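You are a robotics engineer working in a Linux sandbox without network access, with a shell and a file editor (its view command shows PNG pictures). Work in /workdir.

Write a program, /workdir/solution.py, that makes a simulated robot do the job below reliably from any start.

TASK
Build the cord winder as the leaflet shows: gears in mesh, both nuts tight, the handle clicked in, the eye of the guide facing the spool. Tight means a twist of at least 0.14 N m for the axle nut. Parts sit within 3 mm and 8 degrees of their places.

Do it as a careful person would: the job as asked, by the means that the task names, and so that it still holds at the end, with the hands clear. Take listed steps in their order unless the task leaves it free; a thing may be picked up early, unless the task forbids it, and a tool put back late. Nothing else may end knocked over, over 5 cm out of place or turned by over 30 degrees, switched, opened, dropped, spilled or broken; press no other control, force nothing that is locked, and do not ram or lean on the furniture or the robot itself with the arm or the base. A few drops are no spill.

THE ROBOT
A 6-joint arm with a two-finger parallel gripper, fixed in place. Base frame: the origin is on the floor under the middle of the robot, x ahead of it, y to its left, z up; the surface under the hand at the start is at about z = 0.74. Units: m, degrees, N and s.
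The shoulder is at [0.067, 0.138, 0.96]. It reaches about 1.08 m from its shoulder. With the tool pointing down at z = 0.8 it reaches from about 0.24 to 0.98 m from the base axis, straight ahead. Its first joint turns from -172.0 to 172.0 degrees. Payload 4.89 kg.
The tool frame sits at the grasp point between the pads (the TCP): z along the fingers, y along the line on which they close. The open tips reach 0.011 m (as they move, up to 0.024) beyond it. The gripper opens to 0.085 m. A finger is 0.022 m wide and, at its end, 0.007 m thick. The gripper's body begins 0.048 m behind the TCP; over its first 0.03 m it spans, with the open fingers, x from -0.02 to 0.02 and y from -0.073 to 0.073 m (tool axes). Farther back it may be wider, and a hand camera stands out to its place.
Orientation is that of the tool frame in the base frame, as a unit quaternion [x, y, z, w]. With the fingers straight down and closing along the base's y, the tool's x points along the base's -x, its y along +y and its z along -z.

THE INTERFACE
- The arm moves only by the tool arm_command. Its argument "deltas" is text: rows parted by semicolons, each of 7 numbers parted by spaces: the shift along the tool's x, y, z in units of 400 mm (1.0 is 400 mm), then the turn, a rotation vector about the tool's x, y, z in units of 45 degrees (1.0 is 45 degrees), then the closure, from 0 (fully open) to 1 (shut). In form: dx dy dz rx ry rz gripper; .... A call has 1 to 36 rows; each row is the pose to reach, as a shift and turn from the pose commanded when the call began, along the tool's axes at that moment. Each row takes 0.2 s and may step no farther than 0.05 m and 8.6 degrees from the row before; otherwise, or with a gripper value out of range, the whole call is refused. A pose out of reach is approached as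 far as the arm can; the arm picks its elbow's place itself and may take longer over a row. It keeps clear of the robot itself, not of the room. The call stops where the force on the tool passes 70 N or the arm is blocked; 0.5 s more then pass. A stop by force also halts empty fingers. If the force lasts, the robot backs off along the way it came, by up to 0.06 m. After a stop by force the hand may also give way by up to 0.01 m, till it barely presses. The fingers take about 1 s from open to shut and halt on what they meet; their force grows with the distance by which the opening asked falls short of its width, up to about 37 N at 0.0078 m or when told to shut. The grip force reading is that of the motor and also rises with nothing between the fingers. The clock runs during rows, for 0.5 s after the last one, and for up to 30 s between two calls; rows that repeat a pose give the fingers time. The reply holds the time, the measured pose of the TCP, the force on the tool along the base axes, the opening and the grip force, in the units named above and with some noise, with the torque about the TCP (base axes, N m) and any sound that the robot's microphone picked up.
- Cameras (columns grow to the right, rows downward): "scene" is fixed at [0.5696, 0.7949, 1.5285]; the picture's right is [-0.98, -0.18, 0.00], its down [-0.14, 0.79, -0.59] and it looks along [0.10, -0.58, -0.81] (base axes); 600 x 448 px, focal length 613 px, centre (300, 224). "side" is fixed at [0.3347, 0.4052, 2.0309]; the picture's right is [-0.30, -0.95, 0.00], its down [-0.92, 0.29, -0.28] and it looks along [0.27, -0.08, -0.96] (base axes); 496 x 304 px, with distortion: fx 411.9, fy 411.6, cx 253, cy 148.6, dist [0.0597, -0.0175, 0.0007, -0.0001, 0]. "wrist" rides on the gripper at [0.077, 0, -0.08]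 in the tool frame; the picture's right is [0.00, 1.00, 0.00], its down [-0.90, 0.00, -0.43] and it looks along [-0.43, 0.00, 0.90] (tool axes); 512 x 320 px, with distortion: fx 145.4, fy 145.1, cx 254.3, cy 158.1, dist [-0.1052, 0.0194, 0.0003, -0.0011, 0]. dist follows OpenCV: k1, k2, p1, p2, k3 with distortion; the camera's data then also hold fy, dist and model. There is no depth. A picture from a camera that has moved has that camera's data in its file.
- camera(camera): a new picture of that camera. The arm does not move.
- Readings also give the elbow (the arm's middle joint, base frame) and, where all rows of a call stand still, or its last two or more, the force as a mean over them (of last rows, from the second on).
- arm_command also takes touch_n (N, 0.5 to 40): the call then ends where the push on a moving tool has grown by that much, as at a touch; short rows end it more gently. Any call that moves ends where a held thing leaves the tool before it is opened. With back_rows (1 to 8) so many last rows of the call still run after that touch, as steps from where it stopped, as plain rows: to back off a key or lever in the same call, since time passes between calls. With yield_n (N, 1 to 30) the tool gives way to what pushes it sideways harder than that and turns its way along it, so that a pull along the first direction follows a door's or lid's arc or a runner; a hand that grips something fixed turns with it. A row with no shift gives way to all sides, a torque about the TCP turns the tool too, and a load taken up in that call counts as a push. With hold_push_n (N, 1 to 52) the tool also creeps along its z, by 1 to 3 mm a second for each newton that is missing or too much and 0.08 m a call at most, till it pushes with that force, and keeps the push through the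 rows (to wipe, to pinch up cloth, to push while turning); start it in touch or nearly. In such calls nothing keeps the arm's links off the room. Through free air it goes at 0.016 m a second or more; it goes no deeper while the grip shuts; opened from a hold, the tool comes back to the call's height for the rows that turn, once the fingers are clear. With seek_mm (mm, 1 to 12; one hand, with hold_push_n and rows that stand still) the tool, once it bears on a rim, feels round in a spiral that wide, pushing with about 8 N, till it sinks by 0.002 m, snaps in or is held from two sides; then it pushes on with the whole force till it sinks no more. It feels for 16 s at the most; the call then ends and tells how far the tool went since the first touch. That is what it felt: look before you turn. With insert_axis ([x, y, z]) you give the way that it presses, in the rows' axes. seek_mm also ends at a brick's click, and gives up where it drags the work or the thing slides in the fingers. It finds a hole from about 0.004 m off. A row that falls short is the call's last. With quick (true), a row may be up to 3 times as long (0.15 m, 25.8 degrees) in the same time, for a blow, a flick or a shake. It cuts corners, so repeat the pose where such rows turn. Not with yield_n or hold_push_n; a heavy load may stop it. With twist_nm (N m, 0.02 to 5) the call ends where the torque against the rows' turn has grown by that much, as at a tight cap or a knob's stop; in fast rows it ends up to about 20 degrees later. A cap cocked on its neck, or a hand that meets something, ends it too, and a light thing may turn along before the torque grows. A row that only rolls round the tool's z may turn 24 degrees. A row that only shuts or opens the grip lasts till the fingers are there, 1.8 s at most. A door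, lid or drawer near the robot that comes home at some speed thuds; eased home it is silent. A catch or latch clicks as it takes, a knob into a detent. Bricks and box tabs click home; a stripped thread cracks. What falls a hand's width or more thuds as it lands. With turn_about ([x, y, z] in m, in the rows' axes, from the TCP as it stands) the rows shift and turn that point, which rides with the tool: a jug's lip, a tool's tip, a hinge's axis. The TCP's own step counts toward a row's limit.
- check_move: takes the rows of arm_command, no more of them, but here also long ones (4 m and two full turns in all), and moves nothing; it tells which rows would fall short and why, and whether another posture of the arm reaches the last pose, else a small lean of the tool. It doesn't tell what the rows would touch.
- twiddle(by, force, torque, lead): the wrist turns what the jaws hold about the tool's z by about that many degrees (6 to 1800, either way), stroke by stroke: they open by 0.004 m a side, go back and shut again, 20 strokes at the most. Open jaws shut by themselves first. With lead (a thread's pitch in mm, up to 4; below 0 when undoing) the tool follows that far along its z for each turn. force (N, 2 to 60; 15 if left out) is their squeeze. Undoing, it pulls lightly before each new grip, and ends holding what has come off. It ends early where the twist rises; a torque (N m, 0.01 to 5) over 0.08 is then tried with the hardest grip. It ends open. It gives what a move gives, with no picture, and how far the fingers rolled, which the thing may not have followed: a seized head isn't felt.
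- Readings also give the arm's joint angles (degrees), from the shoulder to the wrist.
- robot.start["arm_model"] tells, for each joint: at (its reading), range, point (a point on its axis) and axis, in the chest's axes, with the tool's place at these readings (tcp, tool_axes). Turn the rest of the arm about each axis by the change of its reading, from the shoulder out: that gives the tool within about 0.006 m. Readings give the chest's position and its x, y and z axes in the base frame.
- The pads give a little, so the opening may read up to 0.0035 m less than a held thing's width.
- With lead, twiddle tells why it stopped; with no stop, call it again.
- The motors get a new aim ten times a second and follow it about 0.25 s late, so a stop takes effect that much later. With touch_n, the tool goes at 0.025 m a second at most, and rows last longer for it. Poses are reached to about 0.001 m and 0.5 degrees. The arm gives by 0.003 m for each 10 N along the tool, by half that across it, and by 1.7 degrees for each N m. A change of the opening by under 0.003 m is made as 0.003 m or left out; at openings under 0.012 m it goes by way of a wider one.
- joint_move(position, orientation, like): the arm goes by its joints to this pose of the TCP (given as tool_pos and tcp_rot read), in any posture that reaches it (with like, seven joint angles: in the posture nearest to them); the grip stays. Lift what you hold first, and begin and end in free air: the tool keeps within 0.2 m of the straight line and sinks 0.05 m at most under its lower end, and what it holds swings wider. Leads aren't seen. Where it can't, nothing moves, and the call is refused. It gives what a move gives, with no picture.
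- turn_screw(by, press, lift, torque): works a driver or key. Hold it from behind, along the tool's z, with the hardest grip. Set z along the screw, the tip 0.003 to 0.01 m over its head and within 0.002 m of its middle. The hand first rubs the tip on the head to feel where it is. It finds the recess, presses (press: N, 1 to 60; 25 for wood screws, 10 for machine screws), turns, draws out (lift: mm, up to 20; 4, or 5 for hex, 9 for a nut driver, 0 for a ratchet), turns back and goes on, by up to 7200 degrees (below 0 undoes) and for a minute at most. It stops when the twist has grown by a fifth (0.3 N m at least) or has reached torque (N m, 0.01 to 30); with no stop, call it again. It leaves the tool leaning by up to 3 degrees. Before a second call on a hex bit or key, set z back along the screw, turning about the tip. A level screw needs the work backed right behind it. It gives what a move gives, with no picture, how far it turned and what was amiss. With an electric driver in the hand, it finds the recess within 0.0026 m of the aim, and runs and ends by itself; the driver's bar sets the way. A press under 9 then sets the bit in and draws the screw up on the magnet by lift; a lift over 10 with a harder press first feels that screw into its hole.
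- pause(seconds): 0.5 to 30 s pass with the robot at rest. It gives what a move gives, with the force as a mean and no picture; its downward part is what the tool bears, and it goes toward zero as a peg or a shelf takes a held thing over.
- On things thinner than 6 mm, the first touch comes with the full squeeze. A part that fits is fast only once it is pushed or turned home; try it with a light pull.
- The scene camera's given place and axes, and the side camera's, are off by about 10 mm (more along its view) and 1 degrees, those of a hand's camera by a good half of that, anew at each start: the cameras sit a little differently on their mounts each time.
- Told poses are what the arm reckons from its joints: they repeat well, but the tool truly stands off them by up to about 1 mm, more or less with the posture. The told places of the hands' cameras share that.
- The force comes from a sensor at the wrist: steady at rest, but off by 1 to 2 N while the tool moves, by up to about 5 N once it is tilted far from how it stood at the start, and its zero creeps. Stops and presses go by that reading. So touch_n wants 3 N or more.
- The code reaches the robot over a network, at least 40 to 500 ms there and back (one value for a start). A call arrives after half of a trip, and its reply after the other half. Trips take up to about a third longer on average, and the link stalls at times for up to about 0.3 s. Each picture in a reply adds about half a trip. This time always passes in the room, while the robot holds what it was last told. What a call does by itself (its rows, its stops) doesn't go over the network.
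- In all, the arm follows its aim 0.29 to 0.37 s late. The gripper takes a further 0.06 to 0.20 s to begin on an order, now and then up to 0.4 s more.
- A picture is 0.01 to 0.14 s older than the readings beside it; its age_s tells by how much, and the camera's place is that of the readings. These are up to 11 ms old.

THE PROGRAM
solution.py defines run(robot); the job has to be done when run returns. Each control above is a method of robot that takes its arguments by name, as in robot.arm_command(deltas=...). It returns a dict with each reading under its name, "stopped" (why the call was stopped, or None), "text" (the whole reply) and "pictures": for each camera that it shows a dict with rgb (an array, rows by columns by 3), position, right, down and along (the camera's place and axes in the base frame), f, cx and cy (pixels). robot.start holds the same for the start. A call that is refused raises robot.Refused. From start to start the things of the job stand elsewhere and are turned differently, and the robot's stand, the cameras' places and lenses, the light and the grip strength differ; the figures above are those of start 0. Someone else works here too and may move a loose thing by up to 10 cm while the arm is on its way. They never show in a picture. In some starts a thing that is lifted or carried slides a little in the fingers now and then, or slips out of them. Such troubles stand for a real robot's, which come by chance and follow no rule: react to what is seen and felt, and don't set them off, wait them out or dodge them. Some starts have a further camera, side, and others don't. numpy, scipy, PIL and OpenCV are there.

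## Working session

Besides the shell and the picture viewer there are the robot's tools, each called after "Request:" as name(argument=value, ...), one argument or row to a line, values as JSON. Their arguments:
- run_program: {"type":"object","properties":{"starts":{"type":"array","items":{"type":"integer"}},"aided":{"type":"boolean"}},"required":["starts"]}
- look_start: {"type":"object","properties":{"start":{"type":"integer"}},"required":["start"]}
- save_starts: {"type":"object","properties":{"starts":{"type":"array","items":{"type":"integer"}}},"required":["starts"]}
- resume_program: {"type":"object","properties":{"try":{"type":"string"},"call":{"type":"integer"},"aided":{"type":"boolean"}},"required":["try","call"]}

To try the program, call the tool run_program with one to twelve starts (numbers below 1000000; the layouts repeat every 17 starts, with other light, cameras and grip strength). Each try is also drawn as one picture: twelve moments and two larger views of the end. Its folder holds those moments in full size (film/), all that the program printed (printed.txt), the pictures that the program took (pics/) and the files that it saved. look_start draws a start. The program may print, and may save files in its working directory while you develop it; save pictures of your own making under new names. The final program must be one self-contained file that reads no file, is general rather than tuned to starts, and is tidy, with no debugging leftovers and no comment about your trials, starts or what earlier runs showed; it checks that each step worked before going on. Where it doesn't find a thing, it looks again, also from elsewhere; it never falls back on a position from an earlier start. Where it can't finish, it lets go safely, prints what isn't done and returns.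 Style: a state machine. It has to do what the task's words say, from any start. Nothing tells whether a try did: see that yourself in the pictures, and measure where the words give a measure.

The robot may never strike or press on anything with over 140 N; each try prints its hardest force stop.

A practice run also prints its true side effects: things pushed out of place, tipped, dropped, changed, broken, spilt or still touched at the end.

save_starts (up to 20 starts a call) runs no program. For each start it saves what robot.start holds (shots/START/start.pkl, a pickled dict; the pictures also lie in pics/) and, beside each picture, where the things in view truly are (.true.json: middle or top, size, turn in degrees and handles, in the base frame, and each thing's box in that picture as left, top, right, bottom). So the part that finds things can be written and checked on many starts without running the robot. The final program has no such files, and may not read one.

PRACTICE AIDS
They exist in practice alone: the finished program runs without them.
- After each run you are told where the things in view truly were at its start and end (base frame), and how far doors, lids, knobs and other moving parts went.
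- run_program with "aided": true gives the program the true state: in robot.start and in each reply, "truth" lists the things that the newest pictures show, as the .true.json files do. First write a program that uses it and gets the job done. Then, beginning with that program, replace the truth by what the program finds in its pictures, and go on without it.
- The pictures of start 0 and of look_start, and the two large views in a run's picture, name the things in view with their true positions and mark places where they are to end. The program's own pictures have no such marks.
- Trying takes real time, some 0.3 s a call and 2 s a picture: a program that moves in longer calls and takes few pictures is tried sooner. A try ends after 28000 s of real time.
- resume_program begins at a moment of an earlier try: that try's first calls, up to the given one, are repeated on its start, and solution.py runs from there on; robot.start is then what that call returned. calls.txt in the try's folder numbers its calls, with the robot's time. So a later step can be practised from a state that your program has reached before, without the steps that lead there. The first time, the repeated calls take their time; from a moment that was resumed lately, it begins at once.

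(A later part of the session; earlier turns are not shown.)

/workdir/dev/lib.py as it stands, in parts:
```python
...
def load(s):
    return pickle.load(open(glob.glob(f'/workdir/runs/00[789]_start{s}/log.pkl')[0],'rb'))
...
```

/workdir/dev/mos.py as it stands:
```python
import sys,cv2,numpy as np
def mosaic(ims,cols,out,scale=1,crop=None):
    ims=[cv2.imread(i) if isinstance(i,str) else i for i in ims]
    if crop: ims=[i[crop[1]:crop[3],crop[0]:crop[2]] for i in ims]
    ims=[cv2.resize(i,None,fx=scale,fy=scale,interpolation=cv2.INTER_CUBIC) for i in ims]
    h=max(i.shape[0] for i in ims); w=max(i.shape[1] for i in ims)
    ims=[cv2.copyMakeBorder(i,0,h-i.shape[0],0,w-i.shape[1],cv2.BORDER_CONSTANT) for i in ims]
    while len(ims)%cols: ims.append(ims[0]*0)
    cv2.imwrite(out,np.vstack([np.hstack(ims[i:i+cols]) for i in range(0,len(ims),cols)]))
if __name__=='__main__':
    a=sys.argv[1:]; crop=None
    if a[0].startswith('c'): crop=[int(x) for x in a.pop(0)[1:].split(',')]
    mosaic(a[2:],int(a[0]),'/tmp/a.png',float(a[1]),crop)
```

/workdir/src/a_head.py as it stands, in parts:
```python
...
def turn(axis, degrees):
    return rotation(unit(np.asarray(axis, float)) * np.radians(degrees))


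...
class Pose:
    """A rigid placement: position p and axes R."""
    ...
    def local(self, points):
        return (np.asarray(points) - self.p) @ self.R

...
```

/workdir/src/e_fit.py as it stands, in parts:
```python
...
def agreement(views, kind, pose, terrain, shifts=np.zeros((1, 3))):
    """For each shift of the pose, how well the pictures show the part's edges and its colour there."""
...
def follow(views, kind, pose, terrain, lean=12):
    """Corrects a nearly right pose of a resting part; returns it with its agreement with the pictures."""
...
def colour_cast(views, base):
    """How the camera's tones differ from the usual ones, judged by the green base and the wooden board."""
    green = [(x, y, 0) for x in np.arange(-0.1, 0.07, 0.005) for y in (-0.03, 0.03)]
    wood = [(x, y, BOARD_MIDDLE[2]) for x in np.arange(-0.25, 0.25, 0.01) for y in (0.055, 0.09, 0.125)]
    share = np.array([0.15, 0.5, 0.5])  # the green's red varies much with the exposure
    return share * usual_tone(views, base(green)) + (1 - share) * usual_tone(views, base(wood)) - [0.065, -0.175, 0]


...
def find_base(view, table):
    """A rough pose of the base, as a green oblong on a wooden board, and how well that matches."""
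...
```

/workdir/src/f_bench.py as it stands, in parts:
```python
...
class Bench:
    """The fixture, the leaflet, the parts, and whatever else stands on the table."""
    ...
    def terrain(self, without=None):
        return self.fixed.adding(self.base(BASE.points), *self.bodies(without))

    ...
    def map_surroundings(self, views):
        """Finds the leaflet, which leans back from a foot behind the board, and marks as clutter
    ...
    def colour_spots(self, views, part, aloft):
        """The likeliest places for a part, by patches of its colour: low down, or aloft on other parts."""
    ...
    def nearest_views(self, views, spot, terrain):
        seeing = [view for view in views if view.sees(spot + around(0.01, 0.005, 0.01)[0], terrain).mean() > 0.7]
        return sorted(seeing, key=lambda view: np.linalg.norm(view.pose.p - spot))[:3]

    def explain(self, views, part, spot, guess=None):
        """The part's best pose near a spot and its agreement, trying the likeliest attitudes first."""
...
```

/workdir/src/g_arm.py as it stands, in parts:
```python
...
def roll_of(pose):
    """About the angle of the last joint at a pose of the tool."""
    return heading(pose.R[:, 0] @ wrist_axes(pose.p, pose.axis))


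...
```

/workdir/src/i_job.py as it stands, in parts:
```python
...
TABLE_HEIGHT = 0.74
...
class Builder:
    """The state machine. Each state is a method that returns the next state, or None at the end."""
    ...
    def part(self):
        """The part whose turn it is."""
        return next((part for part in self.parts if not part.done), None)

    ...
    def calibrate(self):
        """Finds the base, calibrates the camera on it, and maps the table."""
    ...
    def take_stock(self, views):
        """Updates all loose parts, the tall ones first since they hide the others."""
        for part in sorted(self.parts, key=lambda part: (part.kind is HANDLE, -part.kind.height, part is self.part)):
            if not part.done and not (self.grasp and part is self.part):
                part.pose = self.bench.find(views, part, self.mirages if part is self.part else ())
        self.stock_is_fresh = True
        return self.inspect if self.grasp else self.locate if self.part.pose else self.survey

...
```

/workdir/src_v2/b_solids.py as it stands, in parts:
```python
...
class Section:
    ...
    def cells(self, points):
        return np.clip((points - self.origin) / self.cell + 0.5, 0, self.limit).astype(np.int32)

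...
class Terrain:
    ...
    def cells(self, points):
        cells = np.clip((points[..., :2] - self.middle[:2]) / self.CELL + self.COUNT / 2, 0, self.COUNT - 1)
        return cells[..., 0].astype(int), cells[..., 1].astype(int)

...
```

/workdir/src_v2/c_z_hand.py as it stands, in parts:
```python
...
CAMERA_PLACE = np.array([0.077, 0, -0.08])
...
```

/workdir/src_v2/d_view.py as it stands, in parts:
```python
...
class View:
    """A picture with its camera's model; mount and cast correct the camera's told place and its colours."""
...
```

Request:
run_program(
  starts=[85,86,87,88,89,90,91,92,93,94,95,96],
  aided=false,
)

```text
start 85: the program ran to its end; ended at 955 s after 391 calls; force stops 0; side effects: none; picture: runs/015_start85/film.png
truly, at the start (base frame, m): large gear middle [0.738, 0.507, 0.763], turned 1.0 degrees; small gear middle [0.756, 0.281, 0.78], turned 14.0 degrees; cord spool middle [0.756, 0.205, 0.773], turned 84.0 degrees; cord guide middle [0.727, -0.02, 0.781], turned 0.0 degrees; axle nut middle [0.735, 0.355, 0.755], turned 134.0 degrees; axle nut middle [0.701, 0.087, 0.755], turned 119.0 degrees; crank handle middle [0.71, 0.398, 0.757], turned -142.0 degrees
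truly, at the end (base frame, m): large gear middle [0.648, 0.298, 0.779], turned -91.0 degrees; small gear middle [0.647, 0.221, 0.796], turned 0.0 degrees; cord spool middle [0.647, 0.221, 0.799], turned 98.0 degrees; cord guide middle [0.647, 0.158, 0.797], turned 90.0 degrees; axle nut middle [0.647, 0.298, 0.8], turned 164.0 degrees; axle nut middle [0.647, 0.221, 0.834], turned 137.0 degrees; crank handle middle [0.648, 0.331, 0.791], turned 95.0 degrees; winder base middle [0.647, 0.25, 0.794], turned -90.0 degrees; winder board middle [0.687, 0.25, 0.751], turned -90.0 degrees; winder leaflet middle [0.956, 0.307, 0.873], turned -103.0 degrees; folded yellow t-shirt middle [0.743, -0.217, 0.771], turned -89.0 degrees; folded yellow t-shirt middle [0.754, -0.224, 0.75], turned -91.0 degrees
truly, parts that move: brown carton right top flap turns from 90 (shut) to 0 (open) degrees: -0 at the start, -0 to -0 on the way, -0 at the end
The large gear is in place.
The small gear is in place.
The spool is in place.
The nut on the short axle is in place.
The nut on the long axle is in place.
The handle is in place.
The guide is in place.
The cord winder is built.

start 86: the program ran to its end; ended at 989 s after 362 calls; force stops 0; side effects: none; picture: runs/015_start86/film.png
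truly, at the start (base frame, m): large gear middle [0.783, 0.507, 0.763], turned -75.0 degrees; small gear middle [0.813, 0.252, 0.78], turned -106.0 degrees; cord spool middle [0.737, 0.11, 0.773], turned 60.0 degrees; cord guide middle [0.777, 0.03, 0.781], turned 0.0 degrees; axle nut middle [0.635, 0.523, 0.752], turned -163.0 degrees; axle nut middle [0.65, -0.02, 0.751], turned -86.0 degrees; crank handle middle [0.596, 0.592, 0.749], turned -12.0 degrees; winder base middle [0.697, 0.3, 0.794], turned -90.0 degrees; winder board middle [0.737, 0.3, 0.751], turned -90.0 degrees
truly, at the end (base frame, m): large gear middle [0.698, 0.348, 0.779], turned -90.0 degrees; small gear middle [0.697, 0.271, 0.796], turned -91.0 degrees; cord spool middle [0.698, 0.271, 0.799], turned 75.0 degrees; cord guide middle [0.697, 0.208, 0.797], turned 90.0 degrees; axle nut middle [0.697, 0.348, 0.8], turned 169.0 degrees; axle nut middle [0.697, 0.271, 0.834], turned -4.0 degrees; crank handle middle [0.698, 0.381, 0.791], turned 34.0 degrees; winder base middle [0.697, 0.3, 0.794], turned -90.0 degrees; winder board middle [0.737, 0.3, 0.751], turned -90.0 degrees; winder leaflet middle [0.985, 0.193, 0.873], turned -90.0 degrees; folded yellow t-shirt middle [0.793, -0.167, 0.771], turned -89.0 degrees; folded yellow t-shirt middle [0.804, -0.174, 0.75], turned -91.0 degrees
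truly, parts that move: brown carton right wall turns from 90 (shut) to 0 (open) degrees: 2 at the start, 2 to 2 on the way, 2 at the end; brown carton right top flap turns from 90 (shut) to 0 (open) degrees: -0 at the start, -0 to -0 on the way, -0 at the end; brown carton right bottom flap turns from 90 (shut) to 0 (open) degrees: -0 at the start, -0 to -0 on the way, -0 at the end; brown carton back wall turns from 90 (shut) to 0 (open) degrees: 178 at the start, 178 to 178 on the way, 178 at the end; brown carton back top flap turns from 90 (shut) to 0 (open) degrees: 0 at the start, 0 to 0 on the way, 0 at the end
The large gear slipped out of the fingers.
The large gear is in place.
The small gear is in place.
The spool is in place.
The nut on the short axle is in place.
The nut on the long axle is in place.
The handle is in place.
The guide is in place.
The cord winder is built.

start 87: the program ran to its end; ended at 901 s after 368 calls; force stops 0; side effects: none; picture: runs/015_start87/film.png
truly, at the start (base frame, m): large gear middle [0.782, 0.466, 0.763], turned 84.0 degrees; small gear middle [0.647, 0.043, 0.78], turned -4.0 degrees; cord spool middle [0.811, 0.094, 0.773], turned 101.0 degrees; cord guide middle [0.777, -0.07, 0.781], turned 0.0 degrees; axle nut middle [0.667, 0.375, 0.755], turned -90.0 degrees; axle nut middle [0.829, -0.063, 0.755], turned 149.0 degrees; crank handle middle [0.65, 0.427, 0.757], turned 171.0 degrees; winder base middle [0.697, 0.2, 0.794], turned -90.0 degrees; winder board middle [0.737, 0.2, 0.751], turned -90.0 degrees
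truly, at the end (base frame, m): large gear middle [0.698, 0.248, 0.779], turned -90.0 degrees; small gear middle [0.698, 0.171, 0.796], turned 0.0 degrees; cord spool middle [0.698, 0.17, 0.799], turned 101.0 degrees; cord guide middle [0.697, 0.107, 0.797], turned 90.0 degrees; axle nut middle [0.697, 0.248, 0.8], turned -71.0 degrees; axle nut middle [0.697, 0.171, 0.834], turned 165.0 degrees; crank handle middle [0.698, 0.281, 0.791], turned 118.0 degrees; winder base middle [0.697, 0.2, 0.794], turned -90.0 degrees; winder board middle [0.737, 0.2, 0.751], turned -90.0 degrees; winder leaflet middle [0.999, 0.184, 0.873], turned -86.0 degrees; folded yellow t-shirt middle [0.793, -0.267, 0.771], turned -89.0 degrees; folded yellow t-shirt middle [0.804, -0.274, 0.75], turned -91.0 degrees
truly, parts that move: brown carton right top flap turns from 90 (shut) to 0 (open) degrees: -0 at the start, -0 to -0 on the way, -0 at the end
The large gear is in place.
The small gear is in place.
The spool is in place.
The nut on the short axle slipped out of the fingers.
The nut on the short axle is in place.
The nut on the long axle is in place.
The handle is in place.
The guide is in place.
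The cord winder is built.

start 88: the program ran to its end; ended at 875 s after 336 calls; force stops 0; side effects: none; picture: runs/015_start88/film.png
truly, at the start (base frame, m): large gear middle [0.778, 0.555, 0.763], turned 10.0 degrees; small gear middle [0.654, 0.13, 0.78], turned -153.0 degrees; cord spool middle [0.794, 0.257, 0.773], turned -164.0 degrees; cord guide middle [0.777, 0.03, 0.781], turned 0.0 degrees; axle nut middle [0.82, 0.366, 0.755], turned 59.0 degrees; axle nut middle [0.704, 0.013, 0.755], turned -56.0 degrees; crank handle middle [0.611, 0.583, 0.749], turned 165.0 degrees
truly, at the end (base frame, m): large gear middle [0.697, 0.348, 0.779], turned -90.0 degrees; small gear middle [0.697, 0.271, 0.796], turned -151.0 degrees; cord spool middle [0.697, 0.271, 0.799], turned -164.0 degrees; cord guide middle [0.697, 0.208, 0.797], turned 90.0 degrees; axle nut middle [0.697, 0.271, 0.834], turned 59.0 degrees; axle nut middle [0.697, 0.348, 0.8], turned -26.0 degrees; crank handle middle [0.697, 0.381, 0.791], turned -102.0 degrees; winder base middle [0.697, 0.3, 0.794], turned -90.0 degrees; winder board middle [0.737, 0.3, 0.751], turned -90.0 degrees; winder leaflet middle [1.002, 0.318, 0.873], turned -96.0 degrees; folded yellow t-shirt middle [0.793, -0.167, 0.771], turned -89.0 degrees; folded yellow t-shirt middle [0.804, -0.174, 0.75], turned -91.0 degrees
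truly, parts that move: brown carton right top flap turns from 90 (shut) to 0 (open) degrees: -0 at the start, -0 to -0 on the way, -0 at the end; brown carton right wall turns from 90 (shut) to 0 (open) degrees: 2 at the start, 2 to 2 on the way, 2 at the end; brown carton right bottom flap turns from 90 (shut) to 0 (open) degrees: -0 at the start, -0 to -0 on the way, -0 at the end; brown carton back top flap turns from 90 (shut) to 0 (open) degrees: 0 at the start, 0 to 0 on the way, 0 at the end; brown carton back wall turns from 90 (shut) to 0 (open) degrees: 178 at the start, 178 to 178 on the way, 178 at the end
The large gear is in place.
The small gear is in place.
The spool is in place.
The nut on the short axle is in place.
The nut on the long axle is in place.
The handle is in place.
The guide is in place.
The cord winder is built.

start 89: the program ran to its end; ended at 1009 s after 374 calls; force stops 0; side effects: none; picture: runs/015_start89/film.png
truly, at the start (base frame, m): large gear middle [0.717, 0.405, 0.763], turned -60.0 degrees; small gear middle [0.604, -0.001, 0.78], turned -47.0 degrees; cord spool middle [0.756, 0.009, 0.773], turned -109.0 degrees; cord guide middle [0.727, -0.07, 0.781], turned 0.0 degrees; axle nut middle [0.762, 0.127, 0.755], turned -112.0 degrees; axle nut middle [0.728, -0.115, 0.753], turned 81.0 degrees; crank handle middle [0.825, 0.306, 0.748], turned -165.0 degrees; winder base middle [0.647, 0.2, 0.794], turned -90.0 degrees; winder board middle [0.687, 0.2, 0.751], turned -90.0 degrees; winder leaflet middle [0.934, 0.292, 0.873], turned -94.0 degrees
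truly, at the end (base frame, m): large gear middle [0.647, 0.248, 0.779], turned -90.0 degrees; small gear middle [0.647, 0.171, 0.796], turned -31.0 degrees; cord spool middle [0.647, 0.171, 0.799], turned -94.0 degrees; cord guide middle [0.647, 0.108, 0.797], turned 90.0 degrees; axle nut middle [0.647, 0.171, 0.834], turned -109.0 degrees; axle nut middle [0.647, 0.248, 0.8], turned 152.0 degrees; crank handle middle [0.647, 0.281, 0.791], turned 147.0 degrees; winder base middle [0.647, 0.2, 0.794], turned -90.0 degrees; winder board middle [0.687, 0.2, 0.751], turned -90.0 degrees; winder leaflet middle [0.935, 0.292, 0.873], turned -94.0 degrees; folded yellow t-shirt middle [0.743, -0.267, 0.771], turned -89.0 degrees; folded yellow t-shirt middle [0.754, -0.274, 0.75], turned -91.0 degrees
The large gear is in place.
The small gear is in place.
The spool is in place.
The nut on the short axle is in place.
The nut on the long axle is in place.
The handle is in place.
The guide is in place.
The cord winder is built.

start 90: the program ran to its end; ended at 927 s after 371 calls; force stops 0; side effects: none; picture: runs/015_start90/film.png
truly, at the start (base frame, m): large gear middle [0.817, 0.355, 0.763], turned -60.0 degrees; small gear middle [0.844, 0.003, 0.78], turned -90.0 degrees; cord spool middle [0.852, 0.096, 0.773], turned -53.0 degrees; cord guide middle [0.827, -0.12, 0.781], turned 0.0 degrees; axle nut middle [0.867, 0.181, 0.755], turned -79.0 degrees; axle nut middle [0.725, -0.149, 0.755], turned 46.0 degrees; crank handle middle [0.685, 0.526, 0.749], turned 98.0 degrees
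truly, at the end (base frame, m): large gear middle [0.747, 0.198, 0.779], turned -90.0 degrees; small gear middle [0.747, 0.121, 0.796], turned -90.0 degrees; cord spool middle [0.748, 0.122, 0.799], turned -54.0 degrees; cord guide middle [0.747, 0.058, 0.797], turned 90.0 degrees; axle nut middle [0.747, 0.121, 0.834], turned -79.0 degrees; axle nut middle [0.747, 0.198, 0.8], turned 80.0 degrees; crank handle middle [0.747, 0.231, 0.791], turned 48.0 degrees; winder base middle [0.747, 0.15, 0.794], turned -90.0 degrees; winder board middle [0.787, 0.15, 0.751], turned -90.0 degrees; winder leaflet middle [1.047, 0.224, 0.873], turned -98.0 degrees; folded yellow t-shirt middle [0.843, -0.317, 0.771], turned -89.0 degrees; folded yellow t-shirt middle [0.854, -0.324, 0.75], turned -91.0 degrees
truly, parts that move: brown carton back top flap turns from 90 (shut) to 0 (open) degrees: 0 at the start, 0 to 0 on the way, 0 at the end; brown carton back wall turns from 90 (shut) to 0 (open) degrees: 178 at the start, 178 to 178 on the way, 178 at the end; brown carton back bottom flap turns from 90 (shut) to 0 (open) degrees: 0 at the start, 0 to 0 on the way, 0 at the end; brown carton right top flap turns from 90 (shut) to 0 (open) degrees: -0 at the start, -0 to -0 on the way, -0 at the end; brown carton right wall turns from 90 (shut) to 0 (open) degrees: 2 at the start, 2 to 2 on the way, 2 at the end; brown carton right bottom flap turns from 90 (shut) to 0 (open) degrees: -0 at the start, -0 to -0 on the way, -0 at the end
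The large gear is in place.
The small gear is in place.
The spool is in place.
The nut on the short axle is in place.
The nut on the long axle is in place.
The handle is in place.
The guide is in place.
The cord winder is built.

start 91: the program ran to its end; ended at 819 s after 344 calls; force stops 0; side effects: none; picture: runs/015_start91/film.png
truly, at the start (base frame, m): large gear middle [0.733, 0.607, 0.763], turned -149.0 degrees; small gear middle [0.657, 0.113, 0.78], turned -143.0 degrees; cord spool middle [0.747, 0.164, 0.773], turned -160.0 degrees; cord guide middle [0.727, 0.03, 0.781], turned 0.0 degrees; axle nut middle [0.772, 0.293, 0.755], turned -16.0 degrees; axle nut middle [0.77, 0.078, 0.755], turned 131.0 degrees; crank handle middle [0.719, 0.324, 0.757], turned -178.0 degrees; folded yellow t-shirt middle [0.743, -0.167, 0.771], turned -89.0 degrees; winder base middle [0.647, 0.3, 0.794], turned -90.0 degrees; folded yellow t-shirt middle [0.754, -0.174, 0.75], turned -91.0 degrees; winder board middle [0.687, 0.3, 0.751], turned -90.0 degrees
truly, at the end (base frame, m): large gear middle [0.647, 0.348, 0.779], turned -90.0 degrees; small gear middle [0.647, 0.271, 0.796], turned -119.0 degrees; cord spool middle [0.648, 0.271, 0.799], turned -146.0 degrees; cord guide middle [0.647, 0.208, 0.797], turned 90.0 degrees; axle nut middle [0.647, 0.348, 0.8], turned 14.0 degrees; axle nut middle [0.647, 0.271, 0.834], turned 147.0 degrees; crank handle middle [0.647, 0.381, 0.791], turned 147.0 degrees; winder base middle [0.647, 0.3, 0.794], turned -90.0 degrees; winder board middle [0.687, 0.3, 0.751], turned -90.0 degrees; winder leaflet middle [0.953, 0.389, 0.873], turned -89.0 degrees; folded yellow t-shirt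 middle [0.743, -0.167, 0.771], turned -89.0 degrees; folded yellow t-shirt middle [0.754, -0.174, 0.75], turned -91.0 degrees
truly, parts that move: brown carton right top flap turns from 90 (shut) to 0 (open) degrees: -0 at the start, -0 to -0 on the way, -0 at the end; brown carton right wall turns from 90 (shut) to 0 (open) degrees: 2 at the start, 2 to 2 on the way, 2 at the end; brown carton back top flap turns from 90 (shut) to 0 (open) degrees: 0 at the start, 0 to 0 on the way, 0 at the end
The large gear is in place.
The small gear is in place.
The spool is in place.
The nut on the short axle is in place.
The nut on the long axle is in place.
The handle is in place.
The guide is in place.
The cord winder is built.

start 92: the program ran to its end; ended at 1089 s after 483 calls; force stops 0; side effects: none; picture: runs/015_start92/film.png
truly, at the start (base frame, m): large gear middle [0.801, 0.499, 0.763], turned -165.0 degrees; small gear middle [0.874, 0.208, 0.78], turned 94.0 degrees; cord spool middle [0.71, 0.007, 0.773], turned -44.0 degrees; cord guide middle [0.827, 0.03, 0.781], turned 0.0 degrees; axle nut middle [0.879, 0.286, 0.755], turned -40.0 degrees; axle nut middle [0.693, 0.131, 0.755], turned -171.0 degrees; crank handle middle [0.816, 0.299, 0.757], turned 127.0 degrees
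truly, at the end (base frame, m): large gear middle [0.747, 0.348, 0.779], turned -91.0 degrees; small gear middle [0.747, 0.271, 0.796], turned 88.0 degrees; cord spool middle [0.746, 0.272, 0.799], turned -14.0 degrees; cord guide middle [0.747, 0.208, 0.797], turned -90.0 degrees; axle nut middle [0.747, 0.348, 0.8], turned -55.0 degrees; axle nut middle [0.747, 0.271, 0.834], turned -151.0 degrees; crank handle middle [0.748, 0.381, 0.791], turned 118.0 degrees; winder base middle [0.747, 0.3, 0.794], turned -90.0 degrees; winder board middle [0.787, 0.3, 0.751], turned -90.0 degrees; winder leaflet middle [1.046, 0.361, 0.873], turned -98.0 degrees; folded yellow t-shirt middle [0.843, -0.167, 0.771], turned -89.0 degrees; folded yellow t-shirt middle [0.854, -0.174, 0.75], turned -91.0 degrees
The large gear is in place.
The small gear is in place.
The spool is in place.
The nut on the short axle is in place.
The nut on the long axle is in place.
The handle is in place.
The guide slipped out of the fingers.
The guide is in place.
The cord winder is built.

start 93: the program ran to its end; ended at 955 s after 379 calls; force stops 0; side effects: none; picture: runs/015_start93/film.png
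truly, at the start (base frame, m): large gear middle [0.77, 0.548, 0.763], turned -82.0 degrees; small gear middle [0.792, 0.208, 0.78], turned -79.0 degrees; cord spool middle [0.76, 0.094, 0.773], turned 144.0 degrees; cord guide middle [0.777, 0.03, 0.781], turned 0.0 degrees; axle nut middle [0.667, 0.475, 0.755], turned -90.0 degrees; axle nut middle [0.778, 0.304, 0.755], turned -139.0 degrees; crank handle middle [0.683, 0.534, 0.757], turned -57.0 degrees; winder base middle [0.697, 0.3, 0.794], turned -90.0 degrees; winder board middle [0.737, 0.3, 0.751], turned -90.0 degrees
truly, at the end (base frame, m): large gear middle [0.697, 0.348, 0.779], turned -91.0 degrees; small gear middle [0.697, 0.271, 0.796], turned -59.0 degrees; cord spool middle [0.698, 0.272, 0.799], turned 158.0 degrees; cord guide middle [0.697, 0.208, 0.797], turned 90.0 degrees; axle nut middle [0.696, 0.348, 0.8], turned -101.0 degrees; axle nut middle [0.697, 0.271, 0.834], turned -109.0 degrees; crank handle middle [0.697, 0.381, 0.791], turned 89.0 degrees; winder base middle [0.697, 0.3, 0.794], turned -90.0 degrees; winder board middle [0.737, 0.3, 0.751], turned -90.0 degrees; winder leaflet middle [1.006, 0.282, 0.873], turned -84.0 degrees; folded yellow t-shirt middle [0.793, -0.167, 0.771], turned -89.0 degrees; folded yellow t-shirt middle [0.804, -0.174, 0.75], turned -91.0 degrees
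The large gear is in place.
The small gear is in place.
The spool is in place.
The nut on the short axle is in place.
The nut on the long axle is in place.
The handle is in place.
The guide is in place.
The cord winder is built.

start 94: the program ran to its end; ended at 921 s after 380 calls; force stops 0; side effects: none; picture: runs/015_start94/film.png
truly, at the start (base frame, m): large gear middle [0.756, 0.532, 0.763], turned -69.0 degrees; small gear middle [0.639, -0.075, 0.777], turned -98.0 degrees; cord spool middle [0.826, 0.191, 0.773], turned 171.0 degrees; cord guide middle [0.777, -0.02, 0.781], turned 0.0 degrees; axle nut middle [0.742, 0.408, 0.755], turned -116.0 degrees; axle nut middle [0.83, 0.043, 0.755], turned 67.0 degrees; crank handle middle [0.616, 0.476, 0.748], turned -169.0 degrees; winder base middle [0.697, 0.25, 0.794], turned -90.0 degrees; winder board middle [0.737, 0.25, 0.751], turned -90.0 degrees
truly, at the end (base frame, m): large gear middle [0.697, 0.298, 0.779], turned -91.0 degrees; small gear middle [0.697, 0.221, 0.796], turned 0.0 degrees; cord spool middle [0.697, 0.221, 0.799], turned -174.0 degrees; cord guide middle [0.698, 0.158, 0.797], turned 90.0 degrees; axle nut middle [0.697, 0.298, 0.8], turned -117.0 degrees; axle nut middle [0.697, 0.221, 0.834], turned 84.0 degrees; crank handle middle [0.698, 0.331, 0.791], turned 5.0 degrees; winder base middle [0.697, 0.25, 0.794], turned -90.0 degrees; winder board middle [0.737, 0.25, 0.751], turned -90.0 degrees; winder leaflet middle [1.003, 0.334, 0.873], turned -81.0 degrees; folded yellow t-shirt middle [0.793, -0.217, 0.771], turned -89.0 degrees; folded yellow t-shirt middle [0.804, -0.224, 0.75], turned -91.0 degrees
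truly, parts that move: brown carton right top flap turns from 90 (shut) to 0 (open) degrees: -0 at the start, -0 to -0 on the way, -0 at the end; brown carton right wall turns from 90 (shut) to 0 (open) degrees: 2 at the start, 2 to 2 on the way, 2 at the end; brown carton right bottom flap turns from 90 (shut) to 0 (open) degrees: -0 at the start, -0 to -0 on the way, -0 at the end
The large gear is in place.
The small gear is in place.
The spool is in place.
The nut on the short axle is in place.
The nut on the long axle is in place.
The handle is in place.
The guide is in place.
The cord winder is built.

start 95: the program ran to its end; ended at 1006 s after 379 calls; force stops 0; side effects: none; picture: runs/015_start95/film.png
truly, at the start (base frame, m): large gear middle [0.813, 0.545, 0.763], turned 11.0 degrees; small gear middle [0.701, 0.07, 0.78], turned 139.0 degrees; cord spool middle [0.751, -0.051, 0.773], turned -124.0 degrees; cord guide middle [0.827, -0.02, 0.781], turned 0.0 degrees; axle nut middle [0.893, 0.314, 0.751], turned -4.0 degrees; axle nut middle [0.829, 0.169, 0.755], turned -9.0 degrees; crank handle middle [0.868, 0.268, 0.757], turned 155.0 degrees
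truly, at the end (base frame, m): large gear middle [0.747, 0.298, 0.779], turned -91.0 degrees; small gear middle [0.747, 0.221, 0.796], turned 152.0 degrees; cord spool middle [0.747, 0.22, 0.799], turned -108.0 degrees; cord guide middle [0.747, 0.158, 0.797], turned 90.0 degrees; axle nut middle [0.747, 0.298, 0.8], turned -17.0 degrees; axle nut middle [0.747, 0.221, 0.834], turned -11.0 degrees; crank handle middle [0.748, 0.331, 0.791], turned 79.0 degrees; winder base middle [0.747, 0.25, 0.794], turned -90.0 degrees; winder board middle [0.787, 0.25, 0.751], turned -90.0 degrees; winder leaflet middle [1.036, 0.361, 0.873], turned -92.0 degrees; folded yellow t-shirt middle [0.843, -0.217, 0.771], turned -89.0 degrees; folded yellow t-shirt middle [0.854, -0.224, 0.75], turned -91.0 degrees
truly, parts that move: brown carton right wall turns from 90 (shut) to 0 (open) degrees: 2 at the start, 2 to 2 on the way, 2 at the end
The large gear is in place.
The small gear is in place.
The spool is in place.
The nut on the short axle is in place.
The nut on the long axle is in place.
The handle is in place.
The guide is in place.
The cord winder is built.

start 96: the program ran to its end; ended at 1001 s after 406 calls; force stops 0; side effects: none; picture: runs/015_start96/film.png
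truly, at the start (base frame, m): large gear middle [0.757, 0.555, 0.763], turned -46.0 degrees; small gear middle [0.632, 0.07, 0.78], turned -90.0 degrees; cord spool middle [0.777, 0.202, 0.773], turned 111.0 degrees; cord guide middle [0.727, -0.02, 0.781], turned 0.0 degrees; axle nut middle [0.777, 0.313, 0.755], turned 43.0 degrees; axle nut middle [0.655, 0.001, 0.755], turned 61.0 degrees; crank handle middle [0.661, 0.45, 0.757], turned -179.0 degrees; folded yellow t-shirt middle [0.743, -0.217, 0.771], turned -89.0 degrees; folded yellow t-shirt middle [0.754, -0.224, 0.75], turned -91.0 degrees
truly, at the end (base frame, m): large gear middle [0.647, 0.298, 0.779], turned -90.0 degrees; small gear middle [0.647, 0.221, 0.796], turned -90.0 degrees; cord spool middle [0.647, 0.221, 0.799], turned 122.0 degrees; cord guide middle [0.647, 0.158, 0.797], turned 90.0 degrees; axle nut middle [0.647, 0.221, 0.834], turned 43.0 degrees; axle nut middle [0.647, 0.298, 0.8], turned 90.0 degrees; crank handle middle [0.646, 0.331, 0.791], turned 87.0 degrees; winder base middle [0.647, 0.25, 0.794], turned -90.0 degrees; winder board middle [0.687, 0.25, 0.751], turned -90.0 degrees; winder leaflet middle [0.947, 0.202, 0.873], turned -83.0 degrees; folded yellow t-shirt middle [0.743, -0.217, 0.771], turned -89.0 degrees; folded yellow t-shirt middle [0.754, -0.224, 0.75], turned -91.0 degrees
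truly, parts that move: brown carton right top flap turns from 90 (shut) to 0 (open) degrees: -0 at the start, -0 to -0 on the way, -0 at the end
The large gear is in place.
The small gear is in place.
The spool is in place.
The nut on the short axle is in place.
The nut on the long axle is in place.
The handle is in place.
The guide is in place.
The cord winder is built.
```

View /workdir/runs/015_start92/film.png

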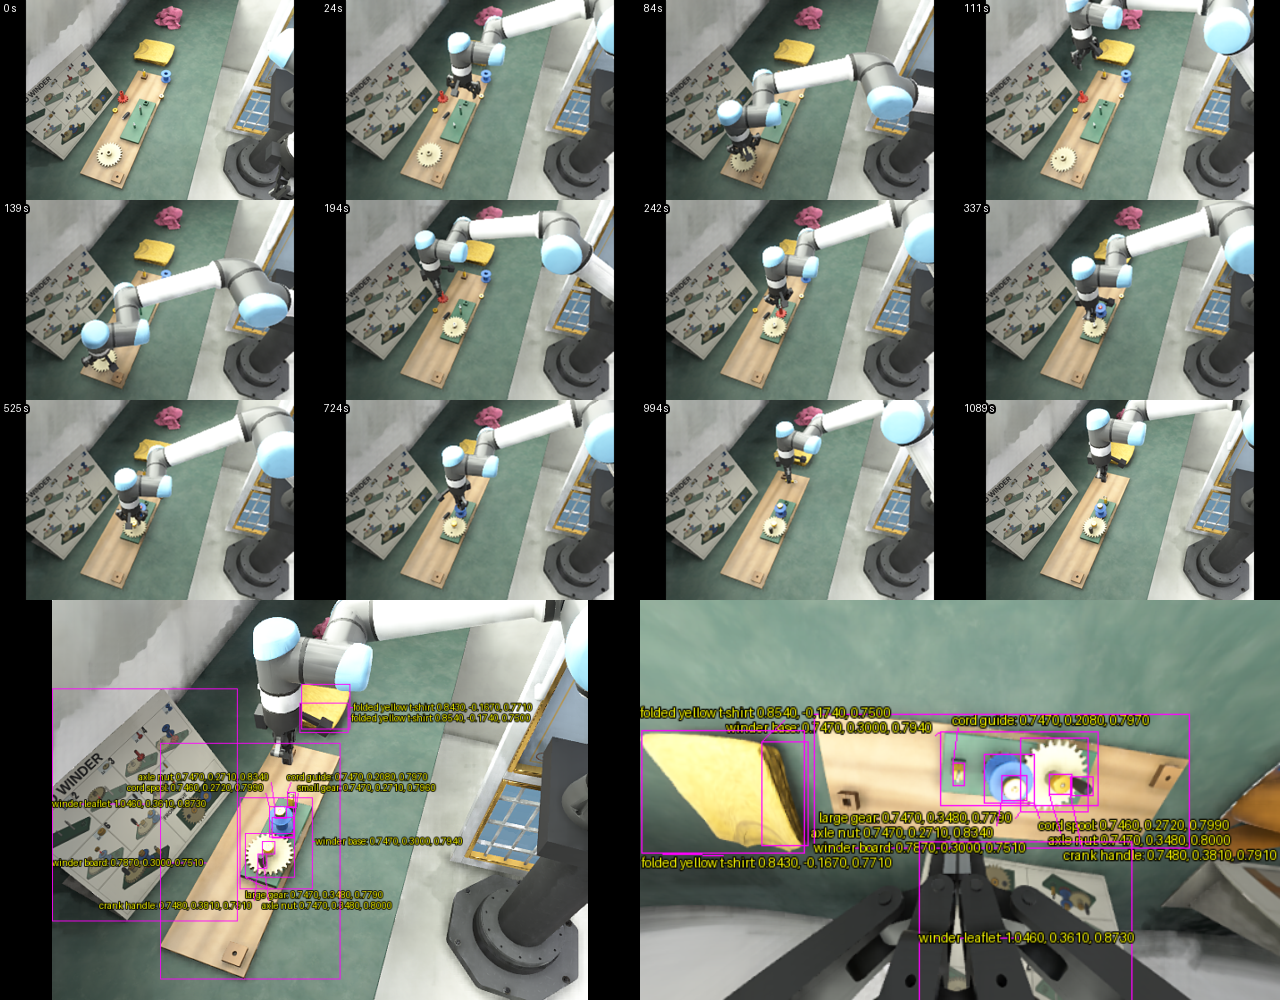

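```bash
cd /workdir; ls runs/015_start92 runs/015_start92/film; grep -n "twiddle" runs/015_start92/calls.txt | cut -c1-300; grep -c . runs/015_start92/calls.txt; grep -n -i "snap\|hold_push" runs/015_start92/calls.txt | cut -c1-200; head -5 runs/015_start92/calls.txt | cut -c1-250
```

```text
runs/015_start92:
calls.txt
film
film.png
pics
printed.txt
solution.py

runs/015_start92/film:
00_0s.png
01_24s.png
02_84s.png
03_111s.png
04_139s.png
05_194s.png
06_242s.png
07_337s.png
08_525s.png
09_724s.png
10_994s.png
11_1089s.png
229:229 433.3 s twiddle
230:230 497.9 s twiddle
231:231 523.9 s twiddle
280:280 656.9 s twiddle
281:281 723.7 s twiddle
282:282 751.8 s twiddle
483
1 1.1 s pause
2 4.4 s arm_command
3 5.5 s pause
4 5.6 s camera
5 9.4 s arm_command
```

```bash
cd /workdir; python - <<'E'
import glob
for f in sorted(glob.glob('runs/015_*/calls.txt')):
    L=[l.split()[-1] for l in open(f)]
    k=max(i for i,l in enumerate(L) if l=='twiddle')
    print(f.split('/')[1],'twiddles',L.count('twiddle'),''.join({'camera':'C','pause':'','arm_command':'.'}[l] for l in L[k+1:]))
E
grep -h "twid" runs/014_start70/out.txt | cut -c1-420; grep -c "snap" runs/01[34]*/out.txt
```

```text
015_start85 twiddles 6 ........C...C...C.C..C....C...C......C.C...............C...C..C..C..C..C..C..C.C..C....C...C......C.C......
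015_start86 twiddles 6 ........C...C...C.C..C....C...C......C.C...............C.C..C....C...C......C.C......
015_start87 twiddles 6 ........C...C...C.C..C....C...C......C.C...............C.C..C....C...C......C.C......
015_start88 twiddles 6 ........C...C...C.C..C....C...C......C.C...............C.C..C....C...C......C.C......
015_start89 twiddles 6 ........C...C...C..C..C....C.........C...C...C.C..C....C...C......C.C...............C.C..C....C...C......C.C......
015_start90 twiddles 6 .........C...C...C.C..C....C........C.C...C.C...C....C...C......C.C.................C.C..C....C...C......C.C......
015_start91 twiddles 6 ........C.C...C.C..C.....C...C..C........C.C...............C.C..C....C...C......C.C......
015_start92 twiddles 6 ........C.C...C.C..C....C.........C...C...C.C..C....C...C..C.......C.C...............C.C..C....C.....C..C..C..C..C...C.C..C....C.......C.C..C....C...C......C.C......
015_start93 twiddles 6 .........C...C...C.C..C....C.........C...C...C.C..C....C...C......C.C...............C.C..C....C...C......C.C......
015_start94 twiddles 6 ........C...C...C.C..C....C...C.........C...C...C.C.C....C...C......C.C...............C.C..C....C...C..C.......C.C......
015_start95 twiddles 6 ........C...C...C.C..C....C.........C...C...C.C..C....C...C......C.C.................C.C..C....C...C......C.C......
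015_start96 twiddles 6 .........C...C...C.C...C....C...C......C.C...............C...C..C..C..C..C..C..C.C..C....C...C......C.C......
   #185 t396 twid by=1000 lead=1.0 torque=0.25 p[-48.   -0.1  58.8] tilt0 roll129 F[0.  0.7 0.4] w38.4 g0 fingers rolled: 1000.0 / strokes: 7
   #186 t461 twid by=1000 lead=1.0 torque=0.25 p[-48.1  -0.5  56.4] tilt1 roll149 F[-0.3  0.9  0.1] w38.4 g0 fingers rolled: 920.0 / strokes: 6
   #187 t499 twid by=1000 lead=1.0 torque=0.25 p[-48.3   0.4  56.4] tilt1 roll-10 F[-0.3  0.4  0.1] w38.4 g0 fingers rolled: 236.0 / strokes: 4 / stopped: the twist at the wrist rose to the torque asked for
   #236 t644 twid by=1000 lead=1.0 torque=0.25 p[29.1 -0.5 93.5] tilt1 roll69 F[-0.9  0.4  0.2] w38.4 g0 fingers rolled: 1000.0 / strokes: 7
   #237 t712 twid by=1000 lead=1.0 torque=0.25 p[28.8 -0.5 91.6] tilt1 roll149 F[-0.2 -0.4  0.3] w38.4 g0 fingers rolled: 980.0 / strokes: 6
   #238 t748 twid by=1000 lead=1.0 torque=0.25 p[28.9  0.1 91.7] tilt1 roll-15 F[-0.8 -0.1 -0.1] w38.1 g0 fingers rolled: 181.0 / strokes: 4 / stopped: the twist at the wrist rose to the torque asked for
runs/013_start55/out.txt:1
runs/013_start56/out.txt:1
runs/013_start57/out.txt:1
runs/013_start59/out.txt:1
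runs/013_start63/out.txt:1
runs/013_start66/out.txt:1
runs/014_start60/out.txt:1
runs/014_start68/out.txt:1
runs/014_start69/out.txt:1
runs/014_start70/out.txt:1
runs/014_start71/out.txt:1
runs/014_start74/out.txt:1
runs/014_start75/out.txt:1
runs/014_start77/out.txt:1
runs/014_start78/out.txt:1
runs/014_start81/out.txt:1
runs/014_start82/out.txt:1
runs/014_start84/out.txt:1
```

```bash
cd /workdir; python - <<'E'
import glob,cv2,numpy as np
rows=[]
for s in (85,96):
    P=sorted(glob.glob(f'runs/015_start{s}/pics/*_wrist.png')); print(len(P),P[-14:-12],P[4])
    rows.append(np.hstack([cv2.imread(p) for p in [P[4]]+P[-14:-12]]))
cv2.imwrite('dev/guide_look.png',np.vstack(rows))
E
```

```text
75 ['runs/015_start85/pics/370_wrist.png', 'runs/015_start85/pics/375_wrist.png'] runs/015_start85/pics/015_wrist.png
78 ['runs/015_start96/pics/387_wrist.png', 'runs/015_start96/pics/392_wrist.png'] runs/015_start96/pics/015_wrist.png
```

View /workdir/dev/guide_look.png

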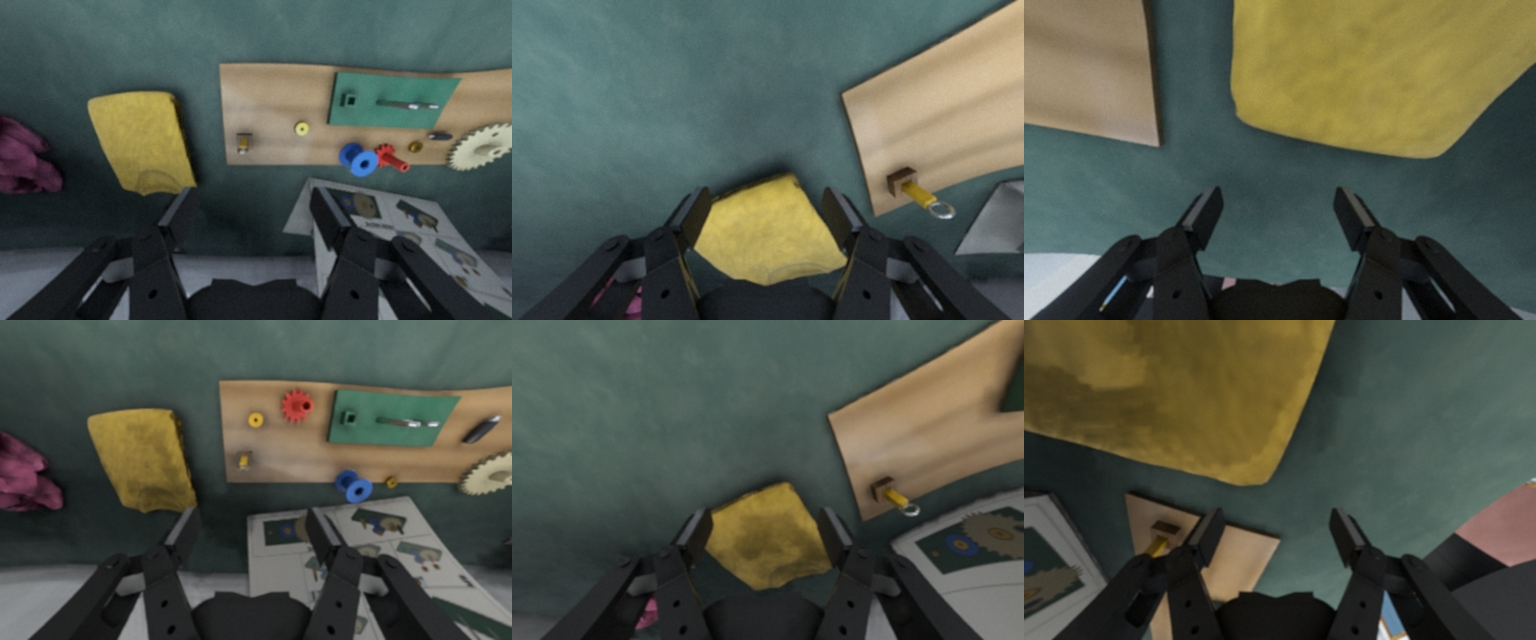

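```bash
cd /workdir/dev; export OMP_NUM_THREADS=1 OPENBLAS_NUM_THREADS=1; cat ../runs/015_start85/pics/015_wrist.json; cat > plain.py <<'E'
from lib import *
import json
class Fake:
    def pause(s,seconds): return dict(tool_pos=[.6,.1,1.],tcp_rot=[0,1,0,0],gripper_width=.085)
def plain_view(p,mount=Pose(),cast=np.zeros(3),opening=.085):
    d=json.load(open(p[:-3]+'json')); d['rgb']=cv2.imread(p)[:,:,::-1].copy()
    A=Rotation.from_matrix(np.column_stack([d['right'],d['down'],d['along']])).as_matrix()
    C=Rotation.from_matrix(np.array([[0,1,0],[-.9,0,-.43],[-.43,0,.9]]).T).as_matrix()
    R=A@C.T; v=View(d,Pose(np.array(d['position'])-R@CAMERA_PLACE,R),opening,mount,cast); v.rgb=d['rgb']; return v
def first_views(run):
    P=sorted(glob.glob(f'/workdir/runs/{run}/pics/*_wrist.png'))[1:10]; f=f'/workdir/dev/cal_{run}.pkl'
    if not os.path.exists(f):
        V=[plain_view(p) for p in P]
        _,base=find_base(V[0],TABLE_HEIGHT); base,_,_=calibrate(V[:1],base,Pose(),(8,4,2)); base,_,_=calibrate(V[2:3],base,Pose(),(16,8,4,2))
        base,m,q=calibrate(V[1:],base,Pose(),(16,8,4,2,2)); pickle.dump((base.p,base.R,m.p,m.R,colour_cast(V[1:],base)),open(f,'wb'))
    c=pickle.load(open(f,'rb')); V=[plain_view(p,Pose(*c[2:4]),c[4]) for p in P]
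    return V[1:]+V[:1],Pose(*c[:2])
E
cat > t_guide.py <<'E'
from plain import *
for run in sys.argv[1:]:
    views,base=first_views(run); J=Builder(Fake()); B=J.bench=Bench(base,J.parts); B.map_surroundings(views); p=J.parts[6]
    spot=B.board(p.stand+p.kind.shape.middle); T=B.terrain(p); near=B.nearest_views(views,spot,T); nominal=B.board@Pose(p.stand,turn(Z,90))
    print(run,'near',[views.index(v) for v in near],'holder %.2f'%follow(near,p.kind,nominal,T)[1],'per view',np.array([agreement([v],p.kind,nominal,T)[0] for v in views]),flush=True)
    if run[-2:] in ('85','96'):
        for s in B.colour_spots(views,p,False): print('    ',B.board.local(s)*1e3,B.explain(views,p,s)[1],B.clutter[B.fixed.cells(s)])
E
timeout 550 python t_guide.py $(cd ../runs; ls -d 015_*)
```

```text
{"position": [0.6323, -0.0005, 1.0286], "right": [0.0012, 1.0, 0.003], "down": [0.9027, -0.0024, 0.4302], "along": [0.4302, 0.0021, -0.9027], "f": 145.4, "cx": 254.3, "cy": 158.1, "fy": 145.1, "dist": [-0.1052, 0.0194, 0.0003, -0.0011, 0], "model": "radial", "age_s": 0.11}015_start85 near [2, 5, 4] holder 0.50 per view [0.16 0.52 0.42 0.   0.52 0.51 0.   0.6  0.37]
     [270.  79.  -8.] 0.5027462749184809 False
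     [-102.   82.   -8.] 0.1965638047463982 False
     [156.  52.  -8.] 0.1475431588707001 False
     [-267.  -17.   -0.] 0.2616512696000096 False
015_start86 near [2, 5, 1] holder 0.47 per view [0.17 0.47 0.4  0.   0.25 0.52 0.   0.41 0.46]
015_start87 near [2, 5, 4] holder 0.58 per view [0.1  0.54 0.43 0.   0.61 0.58 0.   0.61 0.41]
015_start88 near [2, 5, 1] holder 0.42 per view [0.09 0.33 0.39 0.   0.16 0.49 0.   0.52 0.38]
015_start89 near [2, 5, 1] holder 0.45 per view [0.07 0.43 0.41 0.   0.01 0.48 0.   0.48 0.35]
015_start90 near [2, 5, 4] holder 0.56 per view [0.15 0.53 0.48 0.   0.61 0.54 0.   0.63 0.38]
015_start91 near [2, 5, 1] holder 0.52 per view [0.06 0.52 0.39 0.   0.29 0.53 0.   0.63 0.39]
015_start92 near [2, 5, 4] holder 0.54 per view [0.46 0.53 0.32 0.   0.58 0.56 0.   0.65 0.44]
015_start93 near [2, 5, 4] holder 0.41 per view [0.01 0.31 0.5  0.   0.29 0.39 0.   0.2  0.53]
015_start94 near [2, 5, 1] holder 0.53 per view [0.27 0.52 0.37 0.   0.38 0.53 0.   0.59 0.36]
015_start95 near [2, 5, 4] holder 0.50 per view [0.25 0.53 0.42 0.   0.55 0.54 0.   0.59 0.49]
015_start96 near [2, 5, 4] holder 0.55 per view [0.12 0.55 0.54 0.   0.54 0.51 0.   0.5  0.41]
     [249.  10.  -8.] 0.1880604585853921 False
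     [-63. 130.  -8.] 0.22626565695253148 False
     [270.  79.  -8.] 0.5490500757533655 False
     [309.  91.  -8.] 0.42424464099644593 False
```

```bash
cd /workdir/dev; export OMP_NUM_THREADS=1 OPENBLAS_NUM_THREADS=1; cat > t_guide2.py <<'E'
from plain import *
ex=Bench.explain
def explain(b,views,part,spot,guess=None):
    r=ex(b,views,part,spot,guess)
    if part.stand is not None: print('    ',part.name,'spot',b.board.local(spot)*1e3,'score %.2f'%r[1],r[0] and (b.board.local(r[0](part.kind.shape.middle))*1e3,round(r[0].tilt)),'clutter',b.clutter[b.fixed.cells(spot)])
    return r
Bench.explain=explain
for run in sys.argv[1:]:
    views,base=first_views(run); J=Builder(Fake()); B=J.bench=Bench(base,J.parts); B.map_surroundings(views); print(run); J.take_stock(views)
    for p in J.parts: print('  ',p.name,p.pose and (base.local(p.middle)*1e3,round(p.pose.tilt)))
    P=sorted(glob.glob(f'/workdir/runs/{run}/pics/*_wrist.png'))
    for q in P[-14:-12]+P[-7:-5]: print('   tool',base.local(plain_view(q).tool.p)*1e3,round(roll_of(plain_view(q).tool)))
E
timeout 550 python t_guide2.py 015_start85 015_start96
```

```text
015_start85
     guide spot [270.    80.    13.95] score 0.50 (array([269.65,  79.92,  13.89]), 0) clutter False
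     guide spot [270.  79.  -8.] score 0.50 (array([269.65,  79.92,  13.89]), 0) clutter False
     guide spot [-102.   82.   -8.] score 0.20 (array([-119.12,   77.73,   -5.85]), 90) clutter False
     guide spot [156.  52.  -8.] score 0.15 (array([176.49,  64.53,  -5.85]), 90) clutter False
     guide spot [-267.  -17.   -0.] score 0.26 (array([-263.79,  -27.79,    9.37]), 64) clutter False
     handle spot [-275.    -20.      9.63] score 0.06 (array([-261.7 ,  -22.46,   -0.07]), 90) clutter False
     handle spot [-153.   61.   -8.] score 0.60 (array([-149.69,   63.02,   -7.6 ]), 90) clutter False
   large gear (array([-256.93,   90.74,   -9.45]), 0)
   small gear (array([-31.14, 108.68,   3.31]), 0)
   spool (array([ 45.06, 109.5 ,   7.7 ]), 0)
   nut on the short axle (array([-105.55,   87.96,  -10.4 ]), 0)
   nut on the long axle (array([164.05,  54.24, -10.4 ]), 0)
   handle (array([-149.69,   63.02,   -7.6 ]), 90)
   guide (array([269.65,  79.92,  13.89]), 0)
   tool [407.43 -26.77  55.63] 0
   tool [427.03 -58.17  30.66] 137
   tool [257.04  87.94  82.69] -68
   tool [273.3   93.83  82.94] 0
015_start96
     guide spot [270.    80.    13.95] score 0.55 (array([270.27,  80.19,  13.46]), 0) clutter False
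     guide spot [249.  10.  -8.] score 0.19 (array([253.62,   3.49,  -9.56]), 90) clutter False
     guide spot [-63. 130.  -8.] score 0.23 (array([-66.42, 134.  ,  -8.92]), 90) clutter False
     guide spot [270.  79.  -8.] score 0.55 (array([270.27,  80.19,  13.46]), 0) clutter False
     guide spot [309.  91.  -8.] score 0.42 (array([290.15,  87.89,   4.58]), 90) clutter False
     handle spot [-275.    -20.      9.63] score 0.05 (array([-257.51,  -22.21,    0.96]), 90) clutter False
     handle spot [-201.   13.   -8.] score 0.60 (array([-200.11,   14.62,   -7.6 ]), 90) clutter False
   large gear (array([-304.98,  109.7 ,   -9.45]), 0)
   small gear (array([179.95, -14.88,   2.64]), 0)
   spool (array([ 48.29, 130.98,   7.7 ]), 0)
   nut on the short axle (array([248.84,   8.39,  -9.88]), 0)
   nut on the long axle (array([-63.24, 130.71, -10.4 ]), 0)
   handle (array([-200.11,   14.62,   -7.6 ]), 90)
   guide (array([270.27,  80.19,  13.46]), 0)
   tool [409.91 -27.29  85.14] 0
   tool [372.46 -26.87  30.18] -136
   tool [256.63  89.05  85.08] -69
   tool [272.98  95.86  84.95] 0
```

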